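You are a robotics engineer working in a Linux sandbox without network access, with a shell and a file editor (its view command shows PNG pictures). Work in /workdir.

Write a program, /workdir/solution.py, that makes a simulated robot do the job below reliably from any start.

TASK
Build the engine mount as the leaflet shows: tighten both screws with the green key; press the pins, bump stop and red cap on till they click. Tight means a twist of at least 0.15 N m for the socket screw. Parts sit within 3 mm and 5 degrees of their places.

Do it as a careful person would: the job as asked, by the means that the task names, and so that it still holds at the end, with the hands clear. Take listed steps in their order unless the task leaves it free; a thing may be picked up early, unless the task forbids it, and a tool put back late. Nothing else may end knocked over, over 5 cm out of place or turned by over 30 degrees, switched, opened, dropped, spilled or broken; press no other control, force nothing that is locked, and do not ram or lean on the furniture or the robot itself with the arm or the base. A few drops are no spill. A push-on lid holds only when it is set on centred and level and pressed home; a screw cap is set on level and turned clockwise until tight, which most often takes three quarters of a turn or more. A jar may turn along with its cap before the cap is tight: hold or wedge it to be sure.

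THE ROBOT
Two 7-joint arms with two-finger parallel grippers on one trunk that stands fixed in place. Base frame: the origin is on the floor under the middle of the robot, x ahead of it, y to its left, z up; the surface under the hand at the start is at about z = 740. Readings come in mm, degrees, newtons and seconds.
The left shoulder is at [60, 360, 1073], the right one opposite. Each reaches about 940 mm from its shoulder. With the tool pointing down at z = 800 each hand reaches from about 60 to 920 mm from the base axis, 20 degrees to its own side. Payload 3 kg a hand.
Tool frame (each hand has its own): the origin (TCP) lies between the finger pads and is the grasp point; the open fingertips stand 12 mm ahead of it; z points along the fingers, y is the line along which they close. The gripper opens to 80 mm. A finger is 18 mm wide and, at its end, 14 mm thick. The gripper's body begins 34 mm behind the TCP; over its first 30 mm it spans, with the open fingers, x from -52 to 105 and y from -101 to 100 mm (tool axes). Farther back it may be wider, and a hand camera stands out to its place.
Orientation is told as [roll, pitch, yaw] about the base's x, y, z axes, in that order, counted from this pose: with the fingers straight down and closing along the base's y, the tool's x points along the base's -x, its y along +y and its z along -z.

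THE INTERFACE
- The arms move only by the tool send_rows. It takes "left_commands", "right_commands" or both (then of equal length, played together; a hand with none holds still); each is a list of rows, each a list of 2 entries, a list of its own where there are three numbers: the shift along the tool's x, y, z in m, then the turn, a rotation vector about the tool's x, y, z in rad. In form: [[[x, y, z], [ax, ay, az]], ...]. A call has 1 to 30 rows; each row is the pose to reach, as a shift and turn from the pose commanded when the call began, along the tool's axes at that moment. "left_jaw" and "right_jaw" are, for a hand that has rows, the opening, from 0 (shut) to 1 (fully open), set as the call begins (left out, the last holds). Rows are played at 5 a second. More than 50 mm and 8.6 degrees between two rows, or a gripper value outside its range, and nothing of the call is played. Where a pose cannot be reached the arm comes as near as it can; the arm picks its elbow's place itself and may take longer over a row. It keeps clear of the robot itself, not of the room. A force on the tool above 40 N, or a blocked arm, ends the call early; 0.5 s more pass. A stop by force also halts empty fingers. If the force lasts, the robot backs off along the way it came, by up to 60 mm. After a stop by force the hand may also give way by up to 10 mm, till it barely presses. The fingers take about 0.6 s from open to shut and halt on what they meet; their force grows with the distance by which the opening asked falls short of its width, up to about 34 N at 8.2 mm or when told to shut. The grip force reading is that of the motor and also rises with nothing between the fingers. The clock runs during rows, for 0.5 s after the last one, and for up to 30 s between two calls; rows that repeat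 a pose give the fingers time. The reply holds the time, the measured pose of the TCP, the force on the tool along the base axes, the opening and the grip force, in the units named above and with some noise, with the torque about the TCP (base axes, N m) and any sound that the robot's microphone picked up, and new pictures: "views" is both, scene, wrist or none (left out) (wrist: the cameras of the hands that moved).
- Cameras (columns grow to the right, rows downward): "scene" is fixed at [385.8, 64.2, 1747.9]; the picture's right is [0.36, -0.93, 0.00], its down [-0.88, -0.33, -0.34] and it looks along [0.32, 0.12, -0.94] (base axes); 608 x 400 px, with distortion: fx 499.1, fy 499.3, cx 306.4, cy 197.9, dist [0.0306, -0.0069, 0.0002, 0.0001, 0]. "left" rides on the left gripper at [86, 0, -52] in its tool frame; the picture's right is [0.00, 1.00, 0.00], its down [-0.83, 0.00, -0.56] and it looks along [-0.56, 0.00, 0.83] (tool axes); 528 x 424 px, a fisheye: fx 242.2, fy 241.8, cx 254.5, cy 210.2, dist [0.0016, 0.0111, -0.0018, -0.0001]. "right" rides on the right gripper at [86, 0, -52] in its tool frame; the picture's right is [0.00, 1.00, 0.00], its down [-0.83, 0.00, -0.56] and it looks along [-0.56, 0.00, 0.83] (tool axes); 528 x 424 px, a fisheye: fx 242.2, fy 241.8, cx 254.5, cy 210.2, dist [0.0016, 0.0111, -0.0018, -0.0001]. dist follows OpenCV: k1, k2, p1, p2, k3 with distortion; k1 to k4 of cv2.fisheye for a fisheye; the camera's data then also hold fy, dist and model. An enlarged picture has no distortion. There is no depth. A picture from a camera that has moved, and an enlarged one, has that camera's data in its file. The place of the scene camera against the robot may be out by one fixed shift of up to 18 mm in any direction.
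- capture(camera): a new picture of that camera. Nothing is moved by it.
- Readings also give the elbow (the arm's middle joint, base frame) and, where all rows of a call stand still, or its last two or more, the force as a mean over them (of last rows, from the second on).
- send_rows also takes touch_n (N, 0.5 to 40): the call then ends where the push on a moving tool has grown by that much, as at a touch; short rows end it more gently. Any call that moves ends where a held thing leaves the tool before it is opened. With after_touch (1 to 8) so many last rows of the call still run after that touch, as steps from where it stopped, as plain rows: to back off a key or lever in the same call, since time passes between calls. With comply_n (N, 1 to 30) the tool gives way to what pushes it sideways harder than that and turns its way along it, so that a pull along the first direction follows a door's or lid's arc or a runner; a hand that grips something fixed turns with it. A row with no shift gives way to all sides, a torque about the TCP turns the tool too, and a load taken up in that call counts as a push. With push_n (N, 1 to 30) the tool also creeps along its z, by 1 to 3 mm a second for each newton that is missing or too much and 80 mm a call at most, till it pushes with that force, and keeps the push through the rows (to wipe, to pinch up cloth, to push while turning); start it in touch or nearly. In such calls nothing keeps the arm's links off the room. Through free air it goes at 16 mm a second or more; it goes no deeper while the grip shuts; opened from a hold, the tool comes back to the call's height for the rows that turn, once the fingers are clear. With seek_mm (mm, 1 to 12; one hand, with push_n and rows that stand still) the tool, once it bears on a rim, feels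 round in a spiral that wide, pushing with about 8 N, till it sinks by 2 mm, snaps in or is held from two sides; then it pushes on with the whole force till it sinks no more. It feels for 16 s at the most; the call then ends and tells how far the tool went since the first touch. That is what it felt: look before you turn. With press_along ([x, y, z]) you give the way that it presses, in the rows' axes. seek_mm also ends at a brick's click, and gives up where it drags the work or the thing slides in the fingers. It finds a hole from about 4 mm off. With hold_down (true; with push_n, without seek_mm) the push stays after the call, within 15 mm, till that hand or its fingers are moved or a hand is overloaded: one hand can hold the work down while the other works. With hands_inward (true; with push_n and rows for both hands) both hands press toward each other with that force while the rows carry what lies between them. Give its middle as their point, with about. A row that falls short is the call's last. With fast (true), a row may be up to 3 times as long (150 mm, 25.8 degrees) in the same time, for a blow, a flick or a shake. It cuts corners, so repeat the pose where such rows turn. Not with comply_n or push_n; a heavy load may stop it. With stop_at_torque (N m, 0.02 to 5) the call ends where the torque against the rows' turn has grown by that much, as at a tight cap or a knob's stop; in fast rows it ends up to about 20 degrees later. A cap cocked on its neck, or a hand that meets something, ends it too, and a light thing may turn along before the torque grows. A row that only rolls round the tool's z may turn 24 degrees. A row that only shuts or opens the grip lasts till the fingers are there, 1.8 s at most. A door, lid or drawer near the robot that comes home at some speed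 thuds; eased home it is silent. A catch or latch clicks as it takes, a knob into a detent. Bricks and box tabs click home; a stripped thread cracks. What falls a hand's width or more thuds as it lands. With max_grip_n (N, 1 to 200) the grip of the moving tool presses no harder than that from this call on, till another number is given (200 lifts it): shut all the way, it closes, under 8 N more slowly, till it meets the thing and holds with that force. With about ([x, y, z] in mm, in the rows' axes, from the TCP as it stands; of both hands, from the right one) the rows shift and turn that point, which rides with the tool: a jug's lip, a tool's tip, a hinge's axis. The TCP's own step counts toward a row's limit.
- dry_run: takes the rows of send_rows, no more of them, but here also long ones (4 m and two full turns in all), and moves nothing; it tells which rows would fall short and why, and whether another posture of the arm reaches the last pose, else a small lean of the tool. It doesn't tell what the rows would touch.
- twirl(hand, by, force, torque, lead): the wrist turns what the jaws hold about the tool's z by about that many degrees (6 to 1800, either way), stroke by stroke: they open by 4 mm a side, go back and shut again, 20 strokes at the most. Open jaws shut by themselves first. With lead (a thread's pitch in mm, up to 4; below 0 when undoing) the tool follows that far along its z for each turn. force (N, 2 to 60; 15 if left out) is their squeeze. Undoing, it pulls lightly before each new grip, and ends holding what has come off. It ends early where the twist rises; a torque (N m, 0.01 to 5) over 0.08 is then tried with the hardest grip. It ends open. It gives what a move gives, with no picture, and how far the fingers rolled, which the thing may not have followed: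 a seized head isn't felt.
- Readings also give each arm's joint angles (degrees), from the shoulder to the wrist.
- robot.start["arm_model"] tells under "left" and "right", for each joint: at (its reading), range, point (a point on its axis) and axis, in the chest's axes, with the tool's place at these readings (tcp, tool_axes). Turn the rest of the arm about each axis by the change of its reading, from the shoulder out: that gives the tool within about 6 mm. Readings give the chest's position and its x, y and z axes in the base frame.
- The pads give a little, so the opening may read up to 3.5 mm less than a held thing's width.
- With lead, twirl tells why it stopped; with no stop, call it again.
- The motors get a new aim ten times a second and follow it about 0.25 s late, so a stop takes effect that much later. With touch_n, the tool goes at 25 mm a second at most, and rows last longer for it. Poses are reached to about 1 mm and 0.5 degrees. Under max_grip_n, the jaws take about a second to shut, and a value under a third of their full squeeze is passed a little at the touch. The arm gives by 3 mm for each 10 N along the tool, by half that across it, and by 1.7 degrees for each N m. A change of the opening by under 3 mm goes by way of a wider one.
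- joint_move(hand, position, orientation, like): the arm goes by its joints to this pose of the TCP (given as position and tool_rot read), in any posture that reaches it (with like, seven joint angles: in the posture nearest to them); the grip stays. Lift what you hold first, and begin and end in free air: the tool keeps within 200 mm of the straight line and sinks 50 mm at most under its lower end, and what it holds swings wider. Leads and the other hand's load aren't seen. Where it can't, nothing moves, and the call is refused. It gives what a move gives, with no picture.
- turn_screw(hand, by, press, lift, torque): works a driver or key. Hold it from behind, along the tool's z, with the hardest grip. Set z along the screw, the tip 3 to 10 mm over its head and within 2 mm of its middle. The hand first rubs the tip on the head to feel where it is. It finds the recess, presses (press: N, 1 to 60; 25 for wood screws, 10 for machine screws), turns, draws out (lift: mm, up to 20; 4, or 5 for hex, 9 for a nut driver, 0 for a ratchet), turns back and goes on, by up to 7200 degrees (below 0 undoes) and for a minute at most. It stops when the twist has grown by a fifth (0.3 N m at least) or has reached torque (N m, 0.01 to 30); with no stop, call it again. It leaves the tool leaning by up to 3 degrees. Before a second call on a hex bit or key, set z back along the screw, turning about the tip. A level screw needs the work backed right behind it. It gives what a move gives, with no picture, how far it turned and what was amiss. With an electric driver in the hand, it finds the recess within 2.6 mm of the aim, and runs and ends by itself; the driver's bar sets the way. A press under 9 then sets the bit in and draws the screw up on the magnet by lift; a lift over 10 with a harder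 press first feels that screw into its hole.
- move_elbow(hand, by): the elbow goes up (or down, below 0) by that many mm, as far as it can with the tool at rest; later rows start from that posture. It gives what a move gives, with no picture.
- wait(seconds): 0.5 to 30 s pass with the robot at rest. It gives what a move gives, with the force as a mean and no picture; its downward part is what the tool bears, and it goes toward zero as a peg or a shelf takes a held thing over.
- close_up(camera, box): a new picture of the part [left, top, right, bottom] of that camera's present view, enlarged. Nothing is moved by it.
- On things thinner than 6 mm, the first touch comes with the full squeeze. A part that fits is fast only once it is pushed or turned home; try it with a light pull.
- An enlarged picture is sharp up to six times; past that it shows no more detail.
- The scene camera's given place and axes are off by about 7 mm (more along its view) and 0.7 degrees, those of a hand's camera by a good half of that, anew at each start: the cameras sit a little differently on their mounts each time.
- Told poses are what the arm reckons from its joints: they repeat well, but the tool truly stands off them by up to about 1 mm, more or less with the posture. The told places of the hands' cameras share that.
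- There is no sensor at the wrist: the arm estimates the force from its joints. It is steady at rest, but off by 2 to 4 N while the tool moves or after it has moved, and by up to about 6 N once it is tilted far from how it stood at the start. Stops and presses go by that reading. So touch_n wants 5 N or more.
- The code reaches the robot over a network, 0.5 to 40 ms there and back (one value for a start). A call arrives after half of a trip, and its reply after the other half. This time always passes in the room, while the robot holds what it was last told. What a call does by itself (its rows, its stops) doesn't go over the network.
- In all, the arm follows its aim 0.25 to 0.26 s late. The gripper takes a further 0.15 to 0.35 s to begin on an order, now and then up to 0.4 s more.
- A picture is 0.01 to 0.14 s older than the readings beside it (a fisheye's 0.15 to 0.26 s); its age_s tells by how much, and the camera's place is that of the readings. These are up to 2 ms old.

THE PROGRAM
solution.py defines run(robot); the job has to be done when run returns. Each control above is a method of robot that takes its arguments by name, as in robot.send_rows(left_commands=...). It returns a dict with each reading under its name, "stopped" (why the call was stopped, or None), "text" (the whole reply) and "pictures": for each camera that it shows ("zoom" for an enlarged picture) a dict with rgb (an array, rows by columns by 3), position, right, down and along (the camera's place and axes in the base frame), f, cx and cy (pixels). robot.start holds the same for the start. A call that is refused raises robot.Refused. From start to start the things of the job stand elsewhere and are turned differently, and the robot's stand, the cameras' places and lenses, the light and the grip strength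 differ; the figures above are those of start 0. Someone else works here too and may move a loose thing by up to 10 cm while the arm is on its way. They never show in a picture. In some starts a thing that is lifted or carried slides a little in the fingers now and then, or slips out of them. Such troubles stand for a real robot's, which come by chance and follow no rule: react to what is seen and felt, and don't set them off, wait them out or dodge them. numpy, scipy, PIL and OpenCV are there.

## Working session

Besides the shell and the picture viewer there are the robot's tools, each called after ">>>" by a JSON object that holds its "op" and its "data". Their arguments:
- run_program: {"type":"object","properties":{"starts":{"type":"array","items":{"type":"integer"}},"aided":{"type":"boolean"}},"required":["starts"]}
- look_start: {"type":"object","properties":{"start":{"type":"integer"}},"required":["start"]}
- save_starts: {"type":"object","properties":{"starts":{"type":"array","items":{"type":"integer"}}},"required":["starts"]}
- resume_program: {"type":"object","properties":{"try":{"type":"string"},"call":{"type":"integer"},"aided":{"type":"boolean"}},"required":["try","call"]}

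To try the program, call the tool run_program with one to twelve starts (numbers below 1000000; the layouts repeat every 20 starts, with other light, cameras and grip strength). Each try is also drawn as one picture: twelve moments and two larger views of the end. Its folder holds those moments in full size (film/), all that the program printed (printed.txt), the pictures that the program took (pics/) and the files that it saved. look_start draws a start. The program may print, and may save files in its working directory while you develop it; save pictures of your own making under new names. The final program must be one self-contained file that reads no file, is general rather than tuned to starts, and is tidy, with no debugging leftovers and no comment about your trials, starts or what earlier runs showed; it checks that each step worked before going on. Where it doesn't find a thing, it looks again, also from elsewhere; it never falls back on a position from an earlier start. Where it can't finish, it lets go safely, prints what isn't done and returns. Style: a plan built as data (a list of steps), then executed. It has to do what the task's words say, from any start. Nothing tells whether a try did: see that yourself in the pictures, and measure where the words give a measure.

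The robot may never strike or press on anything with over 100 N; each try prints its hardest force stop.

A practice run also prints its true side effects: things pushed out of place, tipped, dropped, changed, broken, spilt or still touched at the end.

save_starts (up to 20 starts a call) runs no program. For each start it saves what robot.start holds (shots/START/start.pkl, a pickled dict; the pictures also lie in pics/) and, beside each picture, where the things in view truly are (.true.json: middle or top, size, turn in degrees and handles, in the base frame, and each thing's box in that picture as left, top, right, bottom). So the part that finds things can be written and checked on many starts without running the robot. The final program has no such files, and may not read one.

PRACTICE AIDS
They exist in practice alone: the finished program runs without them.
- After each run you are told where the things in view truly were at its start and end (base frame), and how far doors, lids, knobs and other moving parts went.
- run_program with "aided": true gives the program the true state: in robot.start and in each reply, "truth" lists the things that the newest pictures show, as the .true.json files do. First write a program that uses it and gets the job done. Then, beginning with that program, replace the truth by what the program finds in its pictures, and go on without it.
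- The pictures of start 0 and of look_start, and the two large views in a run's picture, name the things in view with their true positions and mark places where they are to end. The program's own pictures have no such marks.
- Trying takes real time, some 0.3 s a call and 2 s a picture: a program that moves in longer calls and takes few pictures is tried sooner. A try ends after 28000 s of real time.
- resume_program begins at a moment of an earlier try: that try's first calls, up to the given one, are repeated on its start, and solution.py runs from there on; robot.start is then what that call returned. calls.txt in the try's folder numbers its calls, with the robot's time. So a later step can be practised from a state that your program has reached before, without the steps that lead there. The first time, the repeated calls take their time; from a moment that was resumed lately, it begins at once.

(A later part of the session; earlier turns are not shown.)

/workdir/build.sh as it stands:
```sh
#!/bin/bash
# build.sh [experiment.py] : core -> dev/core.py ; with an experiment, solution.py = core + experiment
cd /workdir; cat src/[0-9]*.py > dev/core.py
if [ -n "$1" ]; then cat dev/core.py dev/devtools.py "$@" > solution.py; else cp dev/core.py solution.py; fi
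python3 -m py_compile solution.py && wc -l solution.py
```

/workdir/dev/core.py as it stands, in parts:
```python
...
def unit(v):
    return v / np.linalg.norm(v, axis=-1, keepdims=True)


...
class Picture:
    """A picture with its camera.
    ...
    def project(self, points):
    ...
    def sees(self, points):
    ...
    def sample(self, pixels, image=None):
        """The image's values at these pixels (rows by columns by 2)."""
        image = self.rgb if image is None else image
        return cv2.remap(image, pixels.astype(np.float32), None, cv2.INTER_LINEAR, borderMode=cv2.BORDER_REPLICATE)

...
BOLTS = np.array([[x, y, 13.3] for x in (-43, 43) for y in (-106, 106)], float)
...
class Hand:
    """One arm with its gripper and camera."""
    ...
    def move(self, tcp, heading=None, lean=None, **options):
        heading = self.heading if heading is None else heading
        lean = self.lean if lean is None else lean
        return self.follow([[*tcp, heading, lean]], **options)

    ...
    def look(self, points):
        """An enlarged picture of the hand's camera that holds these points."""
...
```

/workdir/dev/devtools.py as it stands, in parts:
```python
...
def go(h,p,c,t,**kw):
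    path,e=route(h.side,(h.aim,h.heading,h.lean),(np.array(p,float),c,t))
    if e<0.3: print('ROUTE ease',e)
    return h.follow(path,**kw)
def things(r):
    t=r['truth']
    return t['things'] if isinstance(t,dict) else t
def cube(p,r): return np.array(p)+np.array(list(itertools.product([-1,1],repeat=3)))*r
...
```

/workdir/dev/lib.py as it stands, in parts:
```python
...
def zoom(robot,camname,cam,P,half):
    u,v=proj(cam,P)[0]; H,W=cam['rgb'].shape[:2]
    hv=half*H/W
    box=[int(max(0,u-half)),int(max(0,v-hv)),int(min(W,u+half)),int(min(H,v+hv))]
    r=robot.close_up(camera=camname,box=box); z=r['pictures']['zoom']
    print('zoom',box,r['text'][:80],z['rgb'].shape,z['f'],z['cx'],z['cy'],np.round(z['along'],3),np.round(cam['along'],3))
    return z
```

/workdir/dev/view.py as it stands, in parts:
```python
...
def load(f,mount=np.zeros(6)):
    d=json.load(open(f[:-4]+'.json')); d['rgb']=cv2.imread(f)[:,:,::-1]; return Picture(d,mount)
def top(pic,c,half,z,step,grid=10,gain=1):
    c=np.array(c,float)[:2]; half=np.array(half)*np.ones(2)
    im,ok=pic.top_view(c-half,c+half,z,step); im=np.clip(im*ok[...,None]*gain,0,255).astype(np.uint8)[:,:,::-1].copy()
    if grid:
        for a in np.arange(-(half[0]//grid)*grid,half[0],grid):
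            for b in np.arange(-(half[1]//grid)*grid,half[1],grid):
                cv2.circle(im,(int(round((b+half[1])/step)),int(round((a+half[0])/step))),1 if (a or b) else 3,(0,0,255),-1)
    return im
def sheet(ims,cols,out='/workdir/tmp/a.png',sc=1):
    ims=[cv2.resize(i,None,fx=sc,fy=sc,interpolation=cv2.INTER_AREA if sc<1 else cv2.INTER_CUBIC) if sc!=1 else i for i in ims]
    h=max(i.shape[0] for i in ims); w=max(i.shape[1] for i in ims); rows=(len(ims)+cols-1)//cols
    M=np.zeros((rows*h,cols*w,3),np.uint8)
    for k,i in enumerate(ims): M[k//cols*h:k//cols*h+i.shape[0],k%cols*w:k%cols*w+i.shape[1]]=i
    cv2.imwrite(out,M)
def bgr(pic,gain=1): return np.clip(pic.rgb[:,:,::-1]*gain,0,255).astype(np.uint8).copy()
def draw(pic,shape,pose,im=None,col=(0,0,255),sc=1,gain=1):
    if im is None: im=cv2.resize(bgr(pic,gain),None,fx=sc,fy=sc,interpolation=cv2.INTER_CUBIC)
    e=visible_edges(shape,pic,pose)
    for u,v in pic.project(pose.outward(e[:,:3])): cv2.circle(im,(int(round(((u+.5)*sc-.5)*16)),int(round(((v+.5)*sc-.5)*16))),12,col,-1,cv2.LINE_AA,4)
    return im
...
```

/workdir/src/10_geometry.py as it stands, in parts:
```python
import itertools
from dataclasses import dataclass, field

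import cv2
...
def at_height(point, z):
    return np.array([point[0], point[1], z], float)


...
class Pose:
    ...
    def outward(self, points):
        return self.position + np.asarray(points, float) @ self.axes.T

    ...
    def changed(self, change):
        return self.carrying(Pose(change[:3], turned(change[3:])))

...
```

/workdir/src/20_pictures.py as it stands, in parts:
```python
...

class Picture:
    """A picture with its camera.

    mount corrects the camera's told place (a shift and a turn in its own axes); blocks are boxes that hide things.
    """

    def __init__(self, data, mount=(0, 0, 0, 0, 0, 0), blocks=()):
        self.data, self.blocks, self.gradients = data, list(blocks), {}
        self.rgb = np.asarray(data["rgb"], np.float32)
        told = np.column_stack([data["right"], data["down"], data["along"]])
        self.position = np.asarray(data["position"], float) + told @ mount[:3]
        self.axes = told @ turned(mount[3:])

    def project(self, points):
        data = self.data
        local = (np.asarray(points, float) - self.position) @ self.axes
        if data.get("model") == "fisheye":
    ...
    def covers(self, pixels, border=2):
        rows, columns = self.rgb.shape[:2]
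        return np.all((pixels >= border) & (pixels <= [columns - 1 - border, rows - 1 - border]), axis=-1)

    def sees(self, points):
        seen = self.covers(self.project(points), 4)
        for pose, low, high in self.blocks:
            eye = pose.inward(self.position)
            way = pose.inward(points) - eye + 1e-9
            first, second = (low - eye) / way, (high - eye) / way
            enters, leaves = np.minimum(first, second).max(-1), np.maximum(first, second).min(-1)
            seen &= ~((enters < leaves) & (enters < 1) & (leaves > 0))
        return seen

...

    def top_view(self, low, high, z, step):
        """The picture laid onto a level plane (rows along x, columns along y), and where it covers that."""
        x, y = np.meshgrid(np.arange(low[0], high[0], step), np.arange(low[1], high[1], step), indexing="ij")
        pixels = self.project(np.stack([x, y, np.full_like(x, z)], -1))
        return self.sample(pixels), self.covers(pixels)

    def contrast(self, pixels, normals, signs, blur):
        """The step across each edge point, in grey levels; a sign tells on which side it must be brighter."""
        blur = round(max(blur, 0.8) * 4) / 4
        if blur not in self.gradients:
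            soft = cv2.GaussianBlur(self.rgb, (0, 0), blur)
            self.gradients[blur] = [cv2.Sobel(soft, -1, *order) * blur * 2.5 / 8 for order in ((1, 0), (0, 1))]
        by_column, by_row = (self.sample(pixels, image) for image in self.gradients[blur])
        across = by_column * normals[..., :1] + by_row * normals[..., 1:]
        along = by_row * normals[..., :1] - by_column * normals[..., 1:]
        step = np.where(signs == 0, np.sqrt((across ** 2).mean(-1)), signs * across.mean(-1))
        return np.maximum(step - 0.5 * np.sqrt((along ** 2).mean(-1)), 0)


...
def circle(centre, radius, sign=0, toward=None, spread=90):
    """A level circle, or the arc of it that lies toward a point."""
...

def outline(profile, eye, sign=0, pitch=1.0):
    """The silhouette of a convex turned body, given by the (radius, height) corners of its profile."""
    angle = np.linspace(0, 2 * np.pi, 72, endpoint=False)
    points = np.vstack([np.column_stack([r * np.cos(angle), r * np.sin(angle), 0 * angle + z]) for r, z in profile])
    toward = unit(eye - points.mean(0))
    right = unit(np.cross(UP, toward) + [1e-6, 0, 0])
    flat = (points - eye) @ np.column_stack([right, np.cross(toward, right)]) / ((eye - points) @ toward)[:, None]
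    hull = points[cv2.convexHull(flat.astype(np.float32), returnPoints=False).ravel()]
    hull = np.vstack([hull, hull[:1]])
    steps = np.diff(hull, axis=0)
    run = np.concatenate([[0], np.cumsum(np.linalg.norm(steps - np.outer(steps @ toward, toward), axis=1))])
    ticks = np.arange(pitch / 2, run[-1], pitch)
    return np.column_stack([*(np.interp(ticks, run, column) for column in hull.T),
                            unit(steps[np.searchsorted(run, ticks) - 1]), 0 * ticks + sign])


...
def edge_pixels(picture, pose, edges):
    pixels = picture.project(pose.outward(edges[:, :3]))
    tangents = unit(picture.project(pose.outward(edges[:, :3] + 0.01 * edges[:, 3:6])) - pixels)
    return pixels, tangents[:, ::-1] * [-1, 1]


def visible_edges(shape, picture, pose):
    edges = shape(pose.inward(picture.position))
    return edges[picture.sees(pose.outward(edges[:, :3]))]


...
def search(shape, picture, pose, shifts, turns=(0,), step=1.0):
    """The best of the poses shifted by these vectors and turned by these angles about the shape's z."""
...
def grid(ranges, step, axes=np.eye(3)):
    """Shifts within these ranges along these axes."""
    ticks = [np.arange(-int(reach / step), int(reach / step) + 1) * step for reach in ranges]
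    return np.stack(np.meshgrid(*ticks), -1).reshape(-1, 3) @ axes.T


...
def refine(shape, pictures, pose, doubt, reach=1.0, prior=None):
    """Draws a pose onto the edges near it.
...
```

>>> {"op": "run_program", "data": {"starts": [1], "aided": true}}

```text
start 1: the program ran to its end; ended at 87 s after 74 calls; force stops 0; side effects: none; picture: runs/010_start1/film.png
truly, at the start (base frame, mm): rubber ring middle [762.0, 39.0, 745.0], turned 105.0 degrees; rubber ring middle [743.0, 121.0, 745.0], turned 176.0 degrees; rubber ring middle [658.0, 0.0, 745.0], turned -46.0 degrees; rubber ring middle [587.0, 9.0, 745.0], turned -18.0 degrees; mount bush middle [746.0, -99.0, 756.0], turned 143.0 degrees; mount bush middle [906.0, -114.0, 756.0], turned -81.0 degrees; cast mount arm middle [659.0, -130.0, 756.0], turned -90.0 degrees; ribbed top plate middle [615.0, -341.0, 748.0], turned -79.0 degrees; socket screw middle [714.0, -341.0, 754.0], turned -90.0 degrees; socket screw middle [714.0, -385.0, 754.0], turned -90.0 degrees; locating pin middle [714.0, -429.0, 761.0], turned -90.0 degrees; locating pin middle [762.0, -385.0, 761.0], turned -90.0 degrees; orange bump stop middle [762.0, -341.0, 761.0], turned -90.0 degrees; red thread cap middle [751.0, -480.0, 750.0], turned -52.0 degrees; green plug middle [770.0, 283.0, 763.0], turned 90.0 degrees; green t-handle key middle [858.0, -380.0, 792.0], turned -90.0 degrees
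truly, at the end (base frame, mm): rubber ring middle [762.0, 39.0, 745.0], turned 105.0 degrees; rubber ring middle [743.0, 121.0, 745.0], turned 176.0 degrees; rubber ring middle [658.0, 0.0, 745.0], turned -46.0 degrees; rubber ring middle [587.0, 9.0, 745.0], turned -18.0 degrees; mount bush middle [746.0, -99.0, 756.0], turned 143.0 degrees; mount bush middle [906.0, -114.0, 756.0], turned -81.0 degrees; cast mount arm middle [659.0, -130.0, 756.0], turned -90.0 degrees; ribbed top plate middle [615.0, -341.0, 748.0], turned -79.0 degrees; socket screw middle [714.0, -341.0, 754.0], turned -90.0 degrees; socket screw middle [714.0, -385.0, 754.0], turned -90.0 degrees; locating pin middle [714.0, -429.0, 761.0], turned -90.0 degrees; locating pin middle [762.0, -385.0, 761.0], turned -90.0 degrees; orange bump stop middle [762.0, -341.0, 761.0], turned -90.0 degrees; red thread cap middle [751.0, -480.0, 750.0], turned -52.0 degrees; mount foot middle [818.0, -160.0, 782.0], turned -90.0 degrees; green t-handle key middle [858.0, -380.0, 792.0], turned -90.0 degrees
arrive [ 0.  -0.6  0.2]
wait [ 0.  -0.5  0.3]
wait [-0.1 -0.5  0.3]
axis 1 [-0.5  0.4  0.4  0.4  0.4  0.4  0.4  1.7  1.6  1.6  0.6  0.6  0.6  0.6  0.6 -0.5 -0.5 -0.5] aim [ 0.  -0.4  0. ]
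axis 2 [ 0.4  0.4  0.4  1.3  1.3  1.3  1.3  2.4  1.4  1.5  1.6  1.5  1.6  0.3  0.4  0.4  0.4 -0.7] aim [ 0.  -0.4 -0.4]
down rest 0 step 30 [0.2 0.1 0.7] [-0.1  0.2  0.3] [-0.3 -0.2  0. ]
down rest 0 step 3 [-0.2  0.1  0.4] [ 0.2 -0.2 -0.6] [-0.3 -0.2  0.3]
down rest 3 step 30 [-0.1 -0.3 -0.4] [ 0.  -0.2  0.5] [-0.1  0.1  0.5]
down rest 3 step 3 [ 0.1 -0.2  0. ] [-0.2 -0.1  0.1] [-0.3 -0.1  0.4]
steps [-0.8 -0.5 -0.1] [-0.9 -0.6 -0.3] [-0.5 -0.7  0.4] [-0.5 -0.7  0.1] [-0.6 -0.6  0.2] [-0.6 -0.2 -0.2]
still [-0.6 -0.2 -0.1]
still [-0.6 -0.2 -0.1]
still [-0.6 -0.2 -0.1]
still [-0.6 -0.2 -0.1]
```

```bash
cd /workdir
cd dev && cat > t2.py <<'E'
from view import *
# white-balanced chroma of things in the survey zooms
def chroma(rgb): 
    l=np.log(rgb+6.); return np.stack([l[...,0]-l[...,1],l[...,2]-l[...,1],l[...,1]],-1)
R={}
for st in range(10):
    d=pickle.load(open(f'/workdir/runs/009_start{st}/data.pkl','rb'))
    T={(t['name'],tuple(t['centre'])) for t in d['truth'] if 'centre' in t}
    f=d['foot']
    P=[(n,np.array(c)+o) for n,c in T for k,o in (('ring',[14,0,5]),('cap',[0,0,8]),('bump',[0,0,8]),('key',[0,15,45]),('plate',[0,0,8]),('red plug',[0,0,15]),('green plug',[0,0,15]),('screw',[0,0,8])) if k in n]
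    P+=[('blue',f+[0,103,0]),('label',f+[-22,0,8]),('foot',f+[0,0,8]),('tray',f+[-80,-225,4])]
    for s,k,x in d['survey']:
        if k!='zoom': continue
        p=Picture(x); c=chroma(cv2.GaussianBlur(p.rgb,(0,0),1)); m=np.median(c.reshape(-1,3),0)
        R.setdefault('TABLE abs',[]).append(m)
        for n,q in P:
            if p.sees(q[None])[0]: R.setdefault(n,[]).append(p.sample(p.project(q[None,None]),c)[0,0]-m)
for n,v in R.items(): print(f'{n:20s}',len(v),*np.percentile(v,[10,50,90],axis=0))
print([t for t in d['truth'] if 'plug' in t['name']][:1], sorted({t['name'] for t in d['truth']}))
ims=[]
for st in (0,5,8):
  d=pickle.load(open(f'/workdir/runs/009_start{st}/data.pkl','rb'))
  for s,k,x in [d['survey'][i] for i in (3,7,9)]:
    p=Picture(x); c=chroma(cv2.GaussianBlur(p.rgb,(0,0),1)); m=np.median(c.reshape(-1,3),0); c-=m
    ims.append(np.clip(np.stack([128+c[...,1]*500,128+0*c[...,0],128+c[...,0]*500],-1),0,255).astype(np.uint8))
sheet(ims,3,sc=.7)
E
python3 t2.py
```

```text
TABLE abs            60 [-0.12 -0.23  4.63] [-0.06 -0.18  4.86] [-0.02 -0.15  5.06]
rubber ring          96 [-0.    0.01 -1.19] [ 0.1   0.07 -0.92] [0.13 0.11 0.  ]
green plug           42 [-0.77 -0.48 -0.13] [-0.65 -0.42 -0.03] [-0.59 -0.39  0.01]
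blue                 27 [-1.03  0.13 -1.18] [-0.82  1.06 -0.84] [ 0.13  1.09 -0.72]
foot                 29 [ 0.09  0.12 -0.24] [ 0.1   0.13 -0.09] [ 0.1   0.14 -0.03]
red thread cap       23 [ 0.03 -0.05 -1.14] [ 1.15 -0.01 -0.93] [ 1.38  0.05 -0.09]
label                25 [ 0.19 -1.56 -0.11] [ 0.28 -1.02  0.21] [ 0.31 -0.21  0.34]
socket screw         45 [ 0.14  0.   -1.66] [ 0.16  0.04 -0.68] [0.18 0.08 0.04]
green t-handle key   25 [-0.87 -0.46 -0.25] [-0.76 -0.41  0.  ] [-0.53 -0.3   0.09]
orange bump stop     23 [ 0.98 -0.97 -0.74] [ 1.06 -0.69 -0.64] [ 1.11 -0.47 -0.46]
ribbed top plate     20 [ 0.15 -0.42 -0.12] [ 0.27 -0.4   0.23] [ 0.29 -0.25  0.69]
tray                 23 [0.13 0.03 0.2 ] [0.14 0.04 0.4 ] [0.15 0.05 0.49]
red plug             29 [ 1.05  0.   -0.91] [ 1.14  0.03 -0.81] [ 1.24  0.04 -0.71]
[{'name': 'green plug', 'centre': [770.0, 383.0, 763.0], 'size': [15.0, 30.0, 40.0], 'yaw': 90.0, 'tilt': 0, 'foot_top_z': [743.0, 783.0]}] ['cast mount arm', 'green plug', 'green t-handle key', 'locating pin', 'mount bush', 'mount foot', 'orange bump stop', 'red plug', 'red thread cap', 'ribbed top plate', 'rubber ring', 'socket screw']
```

View /workdir/tmp/a.png

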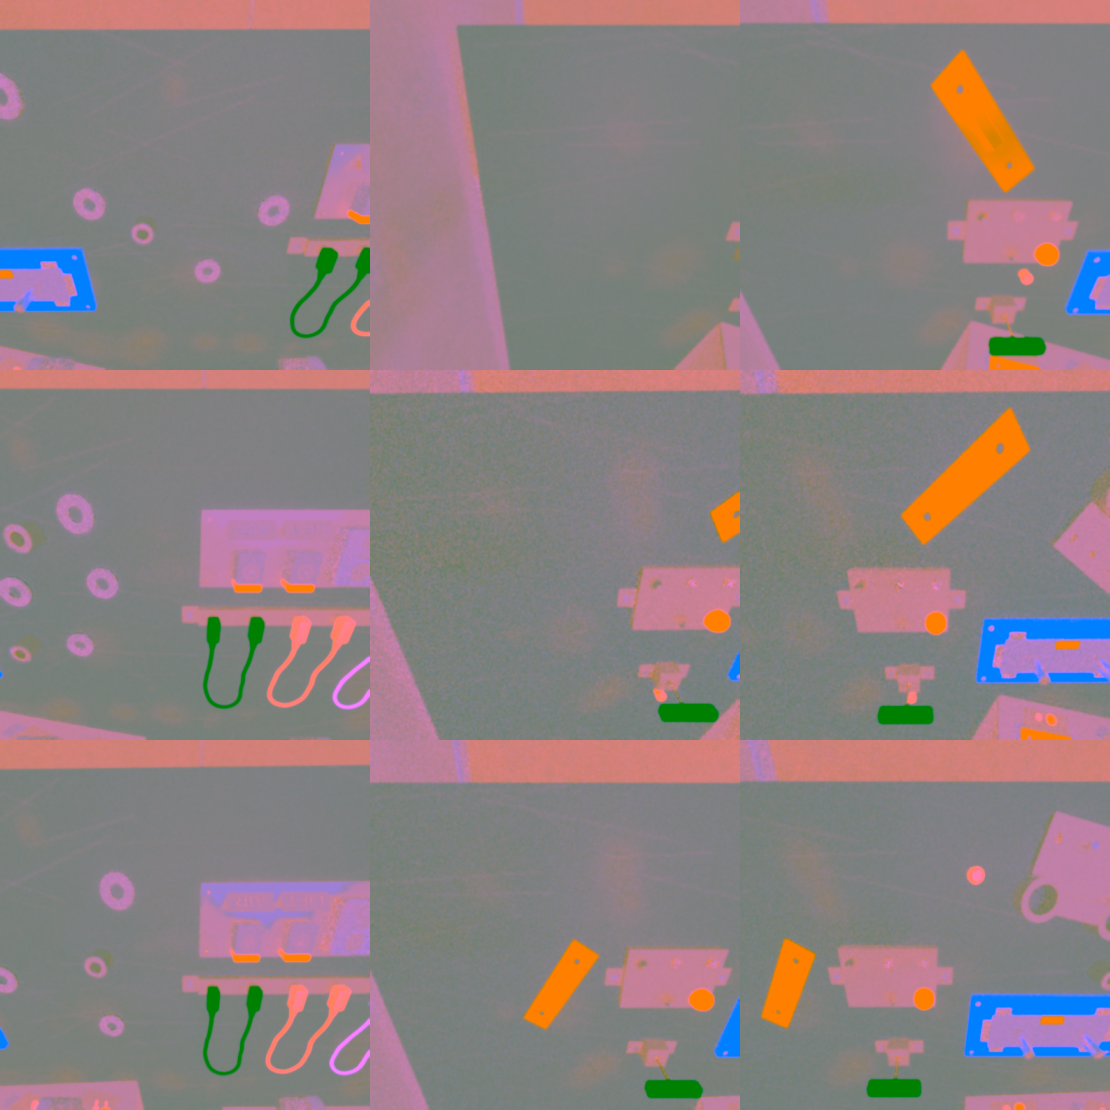

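```bash
cd /workdir && python3 - <<'E'
import re
s=open('src/20_pictures.py').read()
s=s.replace('''class Picture:
    """A picture with its camera.

    mount corrects the camera's told place (a shift and a turn in its own axes); blocks are boxes that hide things.
    """

    def __init__(self, data, mount=(0, 0, 0, 0, 0, 0), blocks=()):
        self.data, self.blocks, self.gradients = data, list(blocks), {}
''','''# The logarithms of red and of blue over green, less those of the table top.
PALETTE = {"table": (0, 0), "grey": (0.11, 0.10), "yellow": (0.28, -0.4), "red": (1.1, 0), "orange": (1.05, -0.65),
           "green": (-0.65, -0.4), "blue": (-0.7, 0.95)}


def tint(rgb):
    levels = np.log(cv2.GaussianBlur(rgb, (0, 0), 1.2) + 6)
    return levels[..., [0, 2]] - levels[..., [1]]


class Picture:
    """A picture with its camera.

    mount corrects the camera's told place (a shift and a turn in its own axes); blocks are boxes that hide things;
    table_tint is how this camera renders the table top.
    """

    def __init__(self, data, mount=(0, 0, 0, 0, 0, 0), blocks=(), table_tint=None):
        self.data, self.blocks, self.table_tint, self.gradients = data, list(blocks), table_tint, {}
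''')
s=s.replace('''    def sees(self, points):
        seen = self.covers(self.project(points), 4)
        for pose, low, high in self.blocks:
''','''    def sees(self, points, blocks=()):
        seen = self.covers(self.project(points), 4)
        for pose, low, high in [*self.blocks, *blocks]:
''')
a=s.index('    def top_view('); b=s.index('    def contrast(')
s=s[:a]+'''    @cached_property
    def colours(self):
        """For each pixel, the number of the nearest colour in the palette."""
        shades = np.array(list(PALETTE.values()), np.float32)
        return (((tint(self.rgb) - self.table_tint)[..., None, :] - shades) ** 2).sum(-1).argmin(-1)

    def shows(self, colour, points):
        """How much of that colour the picture has at these points (rows by columns by 3)."""
        return self.sample(self.project(points), np.float32(self.colours == list(PALETTE).index(colour)))

'''+s[b:]
open('src/20_pictures.py','w').write(s)
s=open('src/10_geometry.py').read()
s=s.replace("from dataclasses import dataclass, field\n","from dataclasses import dataclass, field, replace\nfrom functools import cached_property\n")
open('src/10_geometry.py','w').write(s)
s=open('dev/view.py').read()
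s=s.replace("im,ok=pic.top_view(c-half,c+half,z,step);","x,y=np.meshgrid(np.arange(c[0]-half[0],c[0]+half[0],step),np.arange(c[1]-half[1],c[1]+half[1],step),indexing='ij'); px=pic.project(np.stack([x,y,0*x+z],-1)); im,ok=pic.sample(px),pic.covers(px);")
open('dev/view.py','w').write(s)
E
./build.sh; cd dev; cat > t3.py <<'E'
from view import *
# calibrate and show top views of key stand / tray / arm for measuring
def calibrate(datas,foot):
    marks=[]
    for data in datas:
        p=Picture(data); pose=search(fixture_shape,p,foot,grid([16,16,9],1.5),[-1,0,1],1.5)
        for b in BOLTS:
            q=search(bolt_shape,p,Pose(pose.outward(b)),grid([4,4,0],.5),step=.7)
            q,ok=refine(bolt_shape,[p],q,[2,2,0,0,0,0],0.8)
            if ok>.7: marks.append((dict(data,rgb=np.zeros((1,1,3))),b,p.project(q.position)))
    def res(x):
        f=foot.changed(np.array([x[6],x[7],0,0,0,x[8]]))
        return np.concatenate([Picture(da,x[:6]).project(f.outward(b))-uv for da,b,uv in marks])
    r=least_squares(res,np.zeros(9),loss='soft_l1')
    return r.x,r.fun.std(),len(marks)
for st in range(10):
    f=f'/workdir/runs/009_start{st}/data.pkl'; d=pickle.load(open(f,'rb')); d['mount']={}
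    for side in ('left','right'):
        x,rms,n=calibrate([x for s,x in d['calib'] if s==side],Pose(at_height(d['foot'],740)))
        T=np.array([np.median(tint(np.float32(x['rgb'])).reshape(-1,2),0) for s,k,x in d['survey'] if s==side and k=='zoom'])
        print(st,side,n,round(rms,2),x,np.ptp(T,axis=0)); d['mount'][side]=x[:6]
    pickle.dump(d,open(f,'wb'))
E
time python3 t3.py
```

```text
528 solution.py
0 left 20 0.39 [2.33 4.05 0.04 0.21 0.36 0.11 0.77 0.97 0.3 ] [0. 0.]
0 right 19 0.43 [ 1.69 -1.22  8.55 -0.02 -0.17 -0.12  0.65  0.89  0.05] [0.01 0.01]
1 left 19 0.86 [-0.12 -0.31 -4.53  0.11  0.13  0.02  0.83  2.1   0.82] [0. 0.]
1 right 20 0.36 [-5.42  0.44 -4.01 -0.12 -0.24 -0.11 -0.68  0.4   0.09] [0.   0.01]
2 left 20 0.92 [ 1.34  1.19 -4.52 -0.05 -0.03 -0.06  0.58  0.45  0.1 ] [0. 0.]
2 right 20 0.18 [-2.19 -0.48  1.08  0.19  0.09 -0.34  1.07  0.11  0.25] [0.01 0.01]
3 left 20 0.38 [ 0.43  1.33  4.14 -0.15  0.6  -0.51  0.86  0.45  0.15] [0. 0.]
3 right 20 0.48 [ 1.21  1.76  6.24  0.4  -0.11  0.03  1.22 -0.73 -0.08] [0.01 0.01]
4 left 19 0.51 [ 0.81  6.02 -1.88  0.17  0.02  0.45 -0.57 -0.38 -0.22] [0.   0.01]
4 right 20 0.51 [-4.62 -0.21  7.45  0.    0.41 -0.    1.18  0.64  0.3 ] [0.01 0.01]
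5 left 19 0.59 [ 3.09  2.53  7.06 -0.22  0.44 -0.74  0.36  1.27  0.78] [0. 0.]
5 right 20 0.4 [-5.81 -0.75  7.62 -0.25 -0.08 -0.03  0.33  1.58  0.32] [0.   0.01]
6 left 19 0.39 [ 1.46  2.76 -0.75 -0.36  0.64 -0.68 -0.17 -0.05  0.29] [0. 0.]
6 right 20 0.34 [-2.44 -1.53 -0.65  0.22 -0.33  0.6   1.38 -0.71 -0.75] [0.01 0.01]
7 left 19 0.41 [-0.67  1.3   2.25  0.12  0.29 -0.29  0.23  0.15  0.19] [0. 0.]
7 right 20 0.31 [-1.59  3.65  6.2  -0.22  0.44  0.16  1.44  0.27  0.06] [0.01 0.01]
8 left 19 0.26 [ 2.61  2.11 -2.37 -0.55 -0.24  0.33  0.28 -0.06  0.1 ] [0. 0.]
8 right 20 0.36 [ 4.29 -6.47 -2.56  0.26  0.09 -0.   -0.86 -0.22  0.11] [0.   0.01]
9 left 20 0.44 [-0.97 -1.98  6.   -0.2  -0.03  0.92 -0.51 -0.38 -0.04] [0. 0.]
9 right 20 0.22 [ 0.56  2.67  4.17 -0.1   0.05 -0.06 -1.06  1.22 -0.05] [0.01 0.01]
real	0m28.311s
user	0m28.294s
sys	0m1.316s
```

```bash
cd /workdir/dev; cat > t4.py <<'E'
from view import *
d=pickle.load(open('/workdir/runs/009_start1/data.pkl','rb')); f=d['foot']
P=[Picture(x,d['mount'][s]) for s,k,x in d['survey'] if k=='zoom']
C=[Picture(x,d['mount'][s]) for s,x in d['calib']]
k=f+[40,-220,0]; t=f+[-80,-225,0]
ims=[top(P[4],k,50,z,.25,gain=1.3) for z in (743,770,840)]+[top(P[4],t,(50,100),743,.5,gain=1.2)]
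ims+=[top(P[5],k,50,z,.25,gain=1.3) for z in (743,770)]+[top(C[2],f,(60,120),762,.5,gain=1.2),top(P[5],[659,-130],75,768,.375,gain=1.1)]
sheet(ims,4,sc=.85)
print([t for t in d['truth'] if 'key' in t['name']][:1])
E
python3 t4.py; ls ../runs/00[2-6]*/pics | head -80 | tr '\n' ' '
```

```text
[{'name': 'green t-handle key', 'centre': [858.0, -380.0, 792.0], 'size': [70.0, 18.0, 96.0], 'yaw': -90.0, 'tilt': 0, 'foot_top_z': [744.0, 840.0]}]
../runs/002_start1/pics: 000_left.json 000_left.png 000_right.json 000_right.png 000_scene.json 000_scene.png  ../runs/003_start4/pics: 000_left.json 000_left.png 000_right.json 000_right.png 000_scene.json 000_scene.png 001_zoom.json 001_zoom.png 002_zoom.json 002_zoom.png 003_zoom.json 003_zoom.png 004_zoom.json 004_zoom.png 005_zoom.json 005_zoom.png 006_zoom.json 006_zoom.png 007_zoom.json 007_zoom.png  ../runs/004_start0/pics: 000_left.json 000_left.png 000_right.json 000_right.png 000_scene.json 000_scene.png  ../runs/005_start1/pics: 000_left.json 000_left.png 000_right.json 000_right.png 000_scene.json 000_scene.png 005_right.json 005_right.png 006_zoom.json 006_zoom.png 007_right.json 007_right.png 008_zoom.json 008_zoom.png 009_right.json 009_right.png 011_zoom.json 011_zoom.png 012_right.json 012_right.png 013_zoom.json 013_zoom.png 014_zoom.json 014_zoom.png 015_zoom.json 015_zoom.png 016_right.json 016_right.png 017_zoom.json 017_zoom.png 018_right.json 018_right.png 020_zoom.json 020_zoom.png  ../runs/006_start1/pics: 000_left.json 000_left.png 000_right.json 000_right.png 000_scene.json 
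```

View /workdir/tmp/a.png

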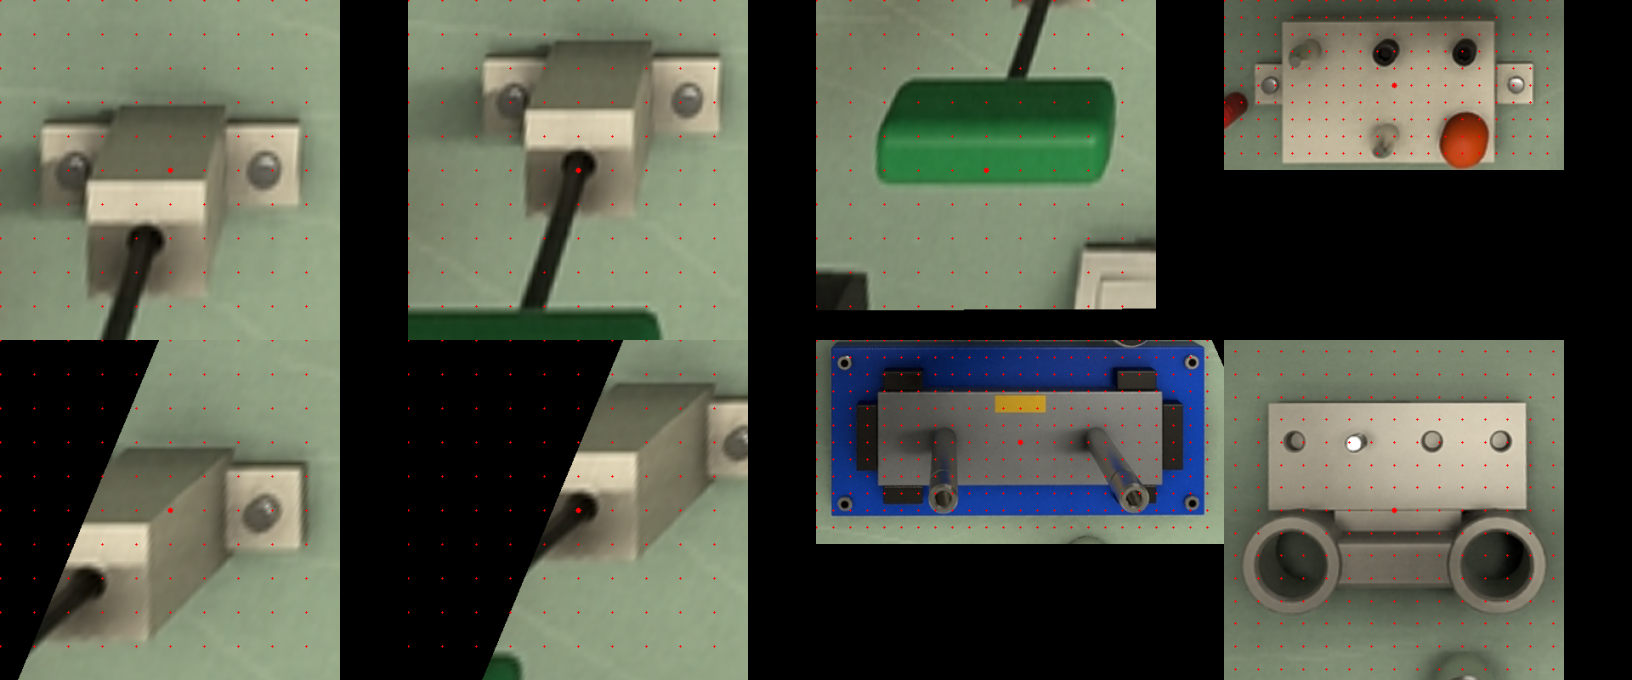

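```bash
cd /workdir
cat > dev/e5.py <<'E'
def run(robot):
    h=Hand(robot,'right'); o=Hand(robot,'left'); h.mount=np.array([-5.75,0.14,-3.53,-0.11,-0.22,0.08])
    go(o,[450,420,1050],180,0)
    def shot(p,c,t,targets):
        go(h,at_height(p,900),c,t); h.move(p,rest=3)
        for q,r in targets: h.look(cube(q,r))
        h.move(at_height(p,900))
    shot([720,-400,815],180,-20,[([714,-429,766],13),([714,-385,762],11),([762,-341,767],18),([751,-480,751],14)])
    shot([751,-460,810],90,-20,[([714,-429,766],13),([751,-480,751],14)])
    shot([745,-380,830],180,-20,[([858,-380,831],40),([858,-380,775],20)])
    shot([850,-390,880],180,-15,[([858,-380,831],40),([858,-380,775],20)])
    shot([690,-130,850],270,-20,[([659,-130,760],60)])
    shot([714,-385,800],330,30,[([714,-385,762],11),([714,-429,766],13)])
E
./build.sh dev/e5.py
```

```text
568 solution.py
```

>>> {"op": "run_program", "data": {"starts": [1]}}

```text
start 1: the program ran to its end; ended at 36 s after 32 calls; force stops 0; side effects: none; picture: runs/011_start1/film.png
truly, at the start (base frame, mm): rubber ring middle [762.0, 39.0, 745.0], turned 105.0 degrees; rubber ring middle [743.0, 121.0, 745.0], turned 176.0 degrees; rubber ring middle [658.0, 0.0, 745.0], turned -46.0 degrees; rubber ring middle [587.0, 9.0, 745.0], turned -18.0 degrees; mount bush middle [746.0, -99.0, 756.0], turned 143.0 degrees; mount bush middle [906.0, -114.0, 756.0], turned -81.0 degrees; cast mount arm middle [659.0, -130.0, 756.0], turned -90.0 degrees; ribbed top plate middle [615.0, -341.0, 748.0], turned -79.0 degrees; socket screw middle [714.0, -341.0, 754.0], turned -90.0 degrees; socket screw middle [714.0, -385.0, 754.0], turned -90.0 degrees; locating pin middle [714.0, -429.0, 761.0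], turned -90.0 degrees; locating pin middle [762.0, -385.0, 761.0], turned -90.0 degrees; orange bump stop middle [762.0, -341.0, 761.0], turned -90.0 degrees; red thread cap middle [751.0, -480.0, 750.0], turned -52.0 degrees; green plug middle [770.0, 283.0, 763.0], turned 90.0 degrees; green t-handle key middle [858.0, -380.0, 792.0], turned -90.0 degrees
truly, at the end (base frame, mm): rubber ring middle [762.0, 39.0, 745.0], turned 105.0 degrees; rubber ring middle [743.0, 121.0, 745.0], turned 176.0 degrees; rubber ring middle [658.0, 0.0, 745.0], turned -46.0 degrees; rubber ring middle [587.0, 9.0, 745.0], turned -18.0 degrees; mount bush middle [746.0, -99.0, 756.0], turned 143.0 degrees; mount bush middle [906.0, -114.0, 756.0], turned -81.0 degrees; cast mount arm middle [659.0, -130.0, 756.0], turned -90.0 degrees; ribbed top plate middle [615.0, -341.0, 748.0], turned -79.0 degrees; socket screw middle [714.0, -341.0, 754.0], turned -90.0 degrees; socket screw middle [714.0, -385.0, 754.0], turned -90.0 degrees; locating pin middle [714.0, -429.0, 761.0], turned -90.0 degrees; locating pin middle [762.0, -385.0, 761.0], turned -90.0 degrees; orange bump stop middle [762.0, -341.0, 761.0], turned -90.0 degrees; red thread cap middle [751.0, -480.0, 750.0], turned -52.0 degrees; green t-handle key middle [858.0, -380.0, 792.0], turned -90.0 degrees; mount foot middle [818.0, -160.0, 782.0], turned -90.0 degrees
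```

```bash
cd /workdir/dev; cat > t5.py <<'E'
from view import *
M=np.array([-5.42,0.44,-4.01,-0.12,-0.24,-0.11])
F=sorted(glob.glob('/workdir/runs/011_start1/pics/*zoom.png')); P=[load(f,M) for f in F]
sheet([bgr(p,1.4) for p in P],5,sc=.6)
E
python3 t5.py
```

```text
(no output)
```

View /workdir/tmp/a.png

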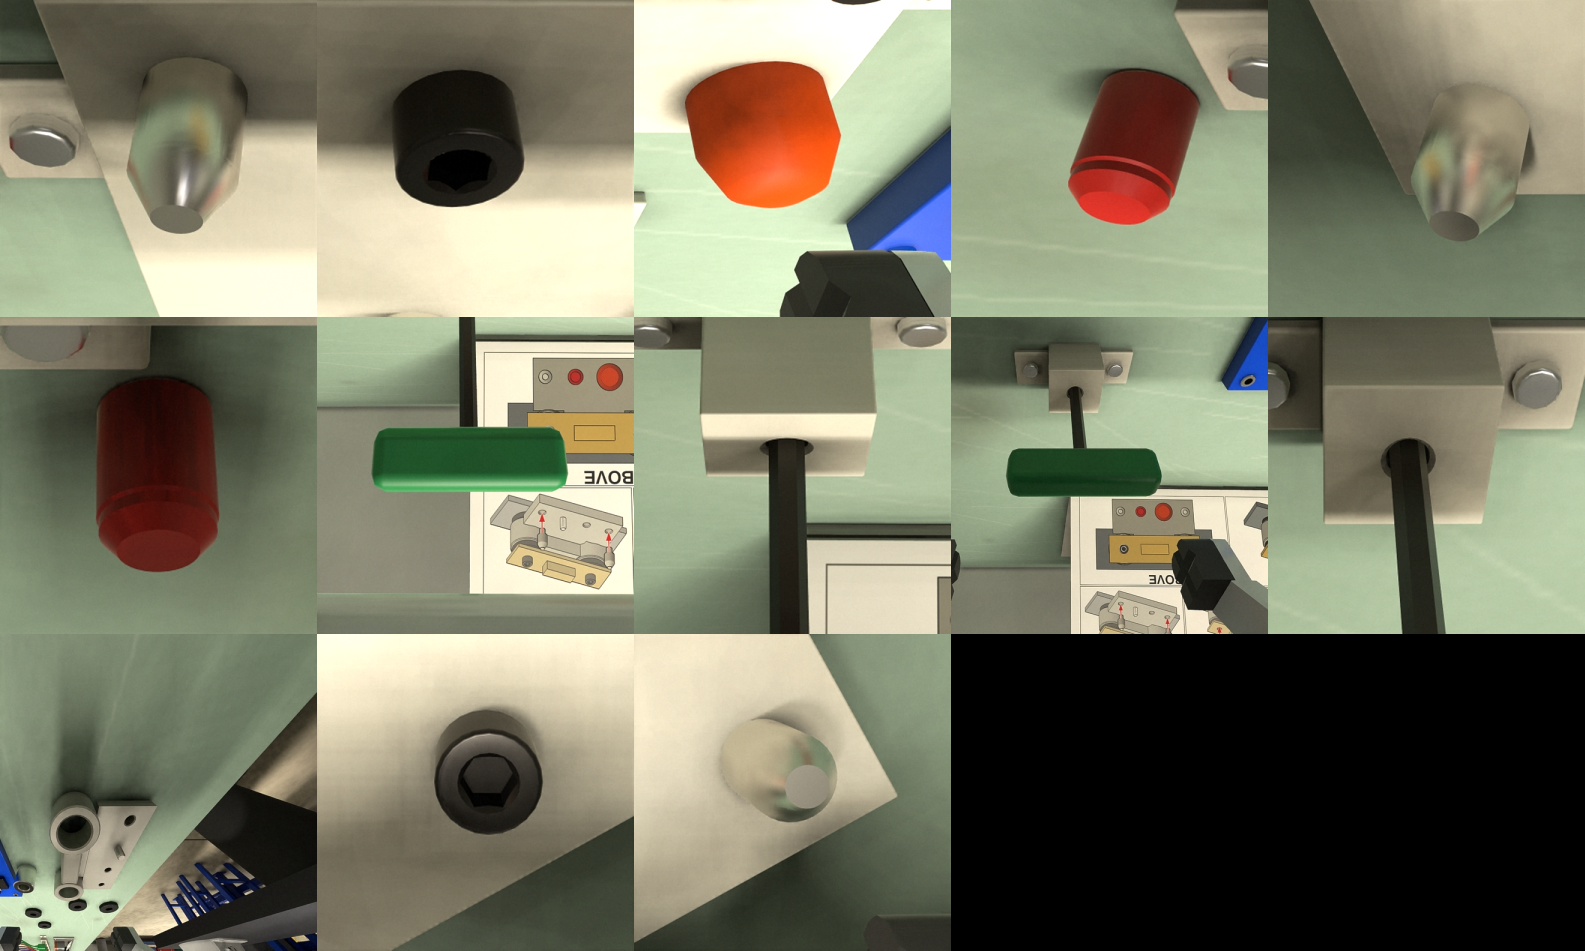

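```bash
cd /workdir && python3 - <<'E'
s=open('src/20_pictures.py').read()
a=s.index('def outline('); b=s.index('    toward = unit(eye - points.mean(0))')
s=s[:a]+'''def outline(profile, eye, sign=0, pitch=1.0):
    """The silhouette of a convex turned body, given by the (radius, height) corners of its profile."""
    angle = np.linspace(0, 2 * np.pi, 72, endpoint=False)
    rims = [np.column_stack([r * np.cos(angle), r * np.sin(angle), 0 * angle + z]) for r, z in profile]
    return silhouette(np.vstack(rims), eye, sign, pitch)


def silhouette(points, eye, sign=0, pitch=1.0):
    """The silhouette of the convex body round these points."""
'''+s[b:]
open('src/20_pictures.py','w').write(s)
E
./build.sh; cd dev; cat > t5.py <<'E'
from view import *
from scipy.optimize import minimize
M=np.array([-5.42,0.44,-4.01,-0.12,-0.24,-0.11])
F=sorted(glob.glob('/workdir/runs/011_start1/pics/*zoom.png')); P=[load(f,M) for f in F]
def fit(make,x0,pics,p0):
    x=np.array(x0,float); poses=[Pose(np.array(p0,float)) for p in pics]
    for it in range(3):
        sh=lambda e: make(x,e)
        poses=[refine(sh,[p],search(sh,p,q,grid([2,2,0],.3),step=.5) if it==0 else q,[2,2,0,0,0,0],.5)[0] for p,q in zip(pics,poses)]
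        for blur in (4,2):
            def cost(y):
                c=0
                for p,q in zip(pics,poses):
                    e=visible_edges(lambda e: make(y,e),p,q); px,n=edge_pixels(p,q,e); v=p.contrast(px[None],n[None],e[:,6],blur); c-=(v/(v+20)).mean()
                return c
            x=minimize(cost,x,method='Powell',bounds=[(v-2,v+2) for v in x],options=dict(xtol=.02,ftol=1e-3,maxiter=2)).x
    print(x,[q.position for q in poses]); return [draw(p,lambda e: make(x,e),q,gain=1.4) for p,q in zip(pics,poses)]
ims=[]
ims+=fit(lambda x,e: np.vstack([outline([(6.5,0),(6.5,x[0]),(x[1],x[2])],e,0,.5),circle((0,0,x[2]),x[1])]),[12,2.8,19],[P[0],P[4],P[12]],[714,-429,756])[:2]
ims+=fit(lambda x,e: outline([(13,0),(13,x[0]),(x[1],x[2]),(x[3],x[4])],e,0,.5),[9,9.5,17,4,21],[P[2]],[762,-341,756])
ims+=fit(lambda x,e: outline([(7,0),(7.5,.5),(7.5,x[0]),(x[1],x[2])],e,0,.5),[18,5.5,21],[P[3],P[5]],[751,-480,740])[:1]
ims+=fit(lambda x,e: np.vstack([outline([(6.5,0),(6.5,x[0]),(6.1,x[0]+.4)],e,1,.5),circle((0,0,x[0]+.4),x[1],1)]),[7.5,3.7],[P[1],P[11]],[714,-385,756])
def handle(x):
    r=x[0]; S=unit(np.array(list(itertools.product([-1,-.4,0,.4,1],repeat=3)))+1e-9)
    return (np.array(list(itertools.product([-1,1],repeat=3)))*(np.array([x[1],x[2],x[1]])-r))[:,None].__add__(S*r).reshape(-1,3)+[0,0,87]
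hexa=lambda r: np.array([[r*np.sin(a),r*np.cos(a),z] for a in np.radians(np.arange(0,360,60)) for z in (0,80)])
def key(x,e):
    s=silhouette(hexa(x[3]),e,1); return np.vstack([silhouette(handle(x),e),s[(s[:,2]>30)&(s[:,2]<58)]])
ims+=fit(key,[3,9,35,3.4],[P[6],P[8],P[9]],[858,-380,744])[::2]
sheet(ims,4,sc=.75)
E
python3 t5.py
```

```text
533 solution.py
[12.69  3.03 19.  ] [array([ 712.48, -428.39,  756.  ]), array([ 713.45, -428.99,  756.  ]), array([ 713.38, -428.94,  756.  ])]
[10.49  9.   18.72  5.18 20.67] [array([ 759.83, -340.87,  756.  ])]
[18.16  5.07 21.3 ] [array([ 749.3 , -478.97,  740.  ]), array([ 750.91, -479.7 ,  740.  ])]
[7.62 2.99] [array([ 712.32, -384.62,  756.  ]), array([ 713.47, -385.02,  756.  ])]
[ 2.7   8.43 33.88  3.39] [array([ 855.39, -379.62,  744.  ]), array([ 855.7 , -379.83,  744.  ]), array([ 856.2 , -379.72,  744.  ])]
```

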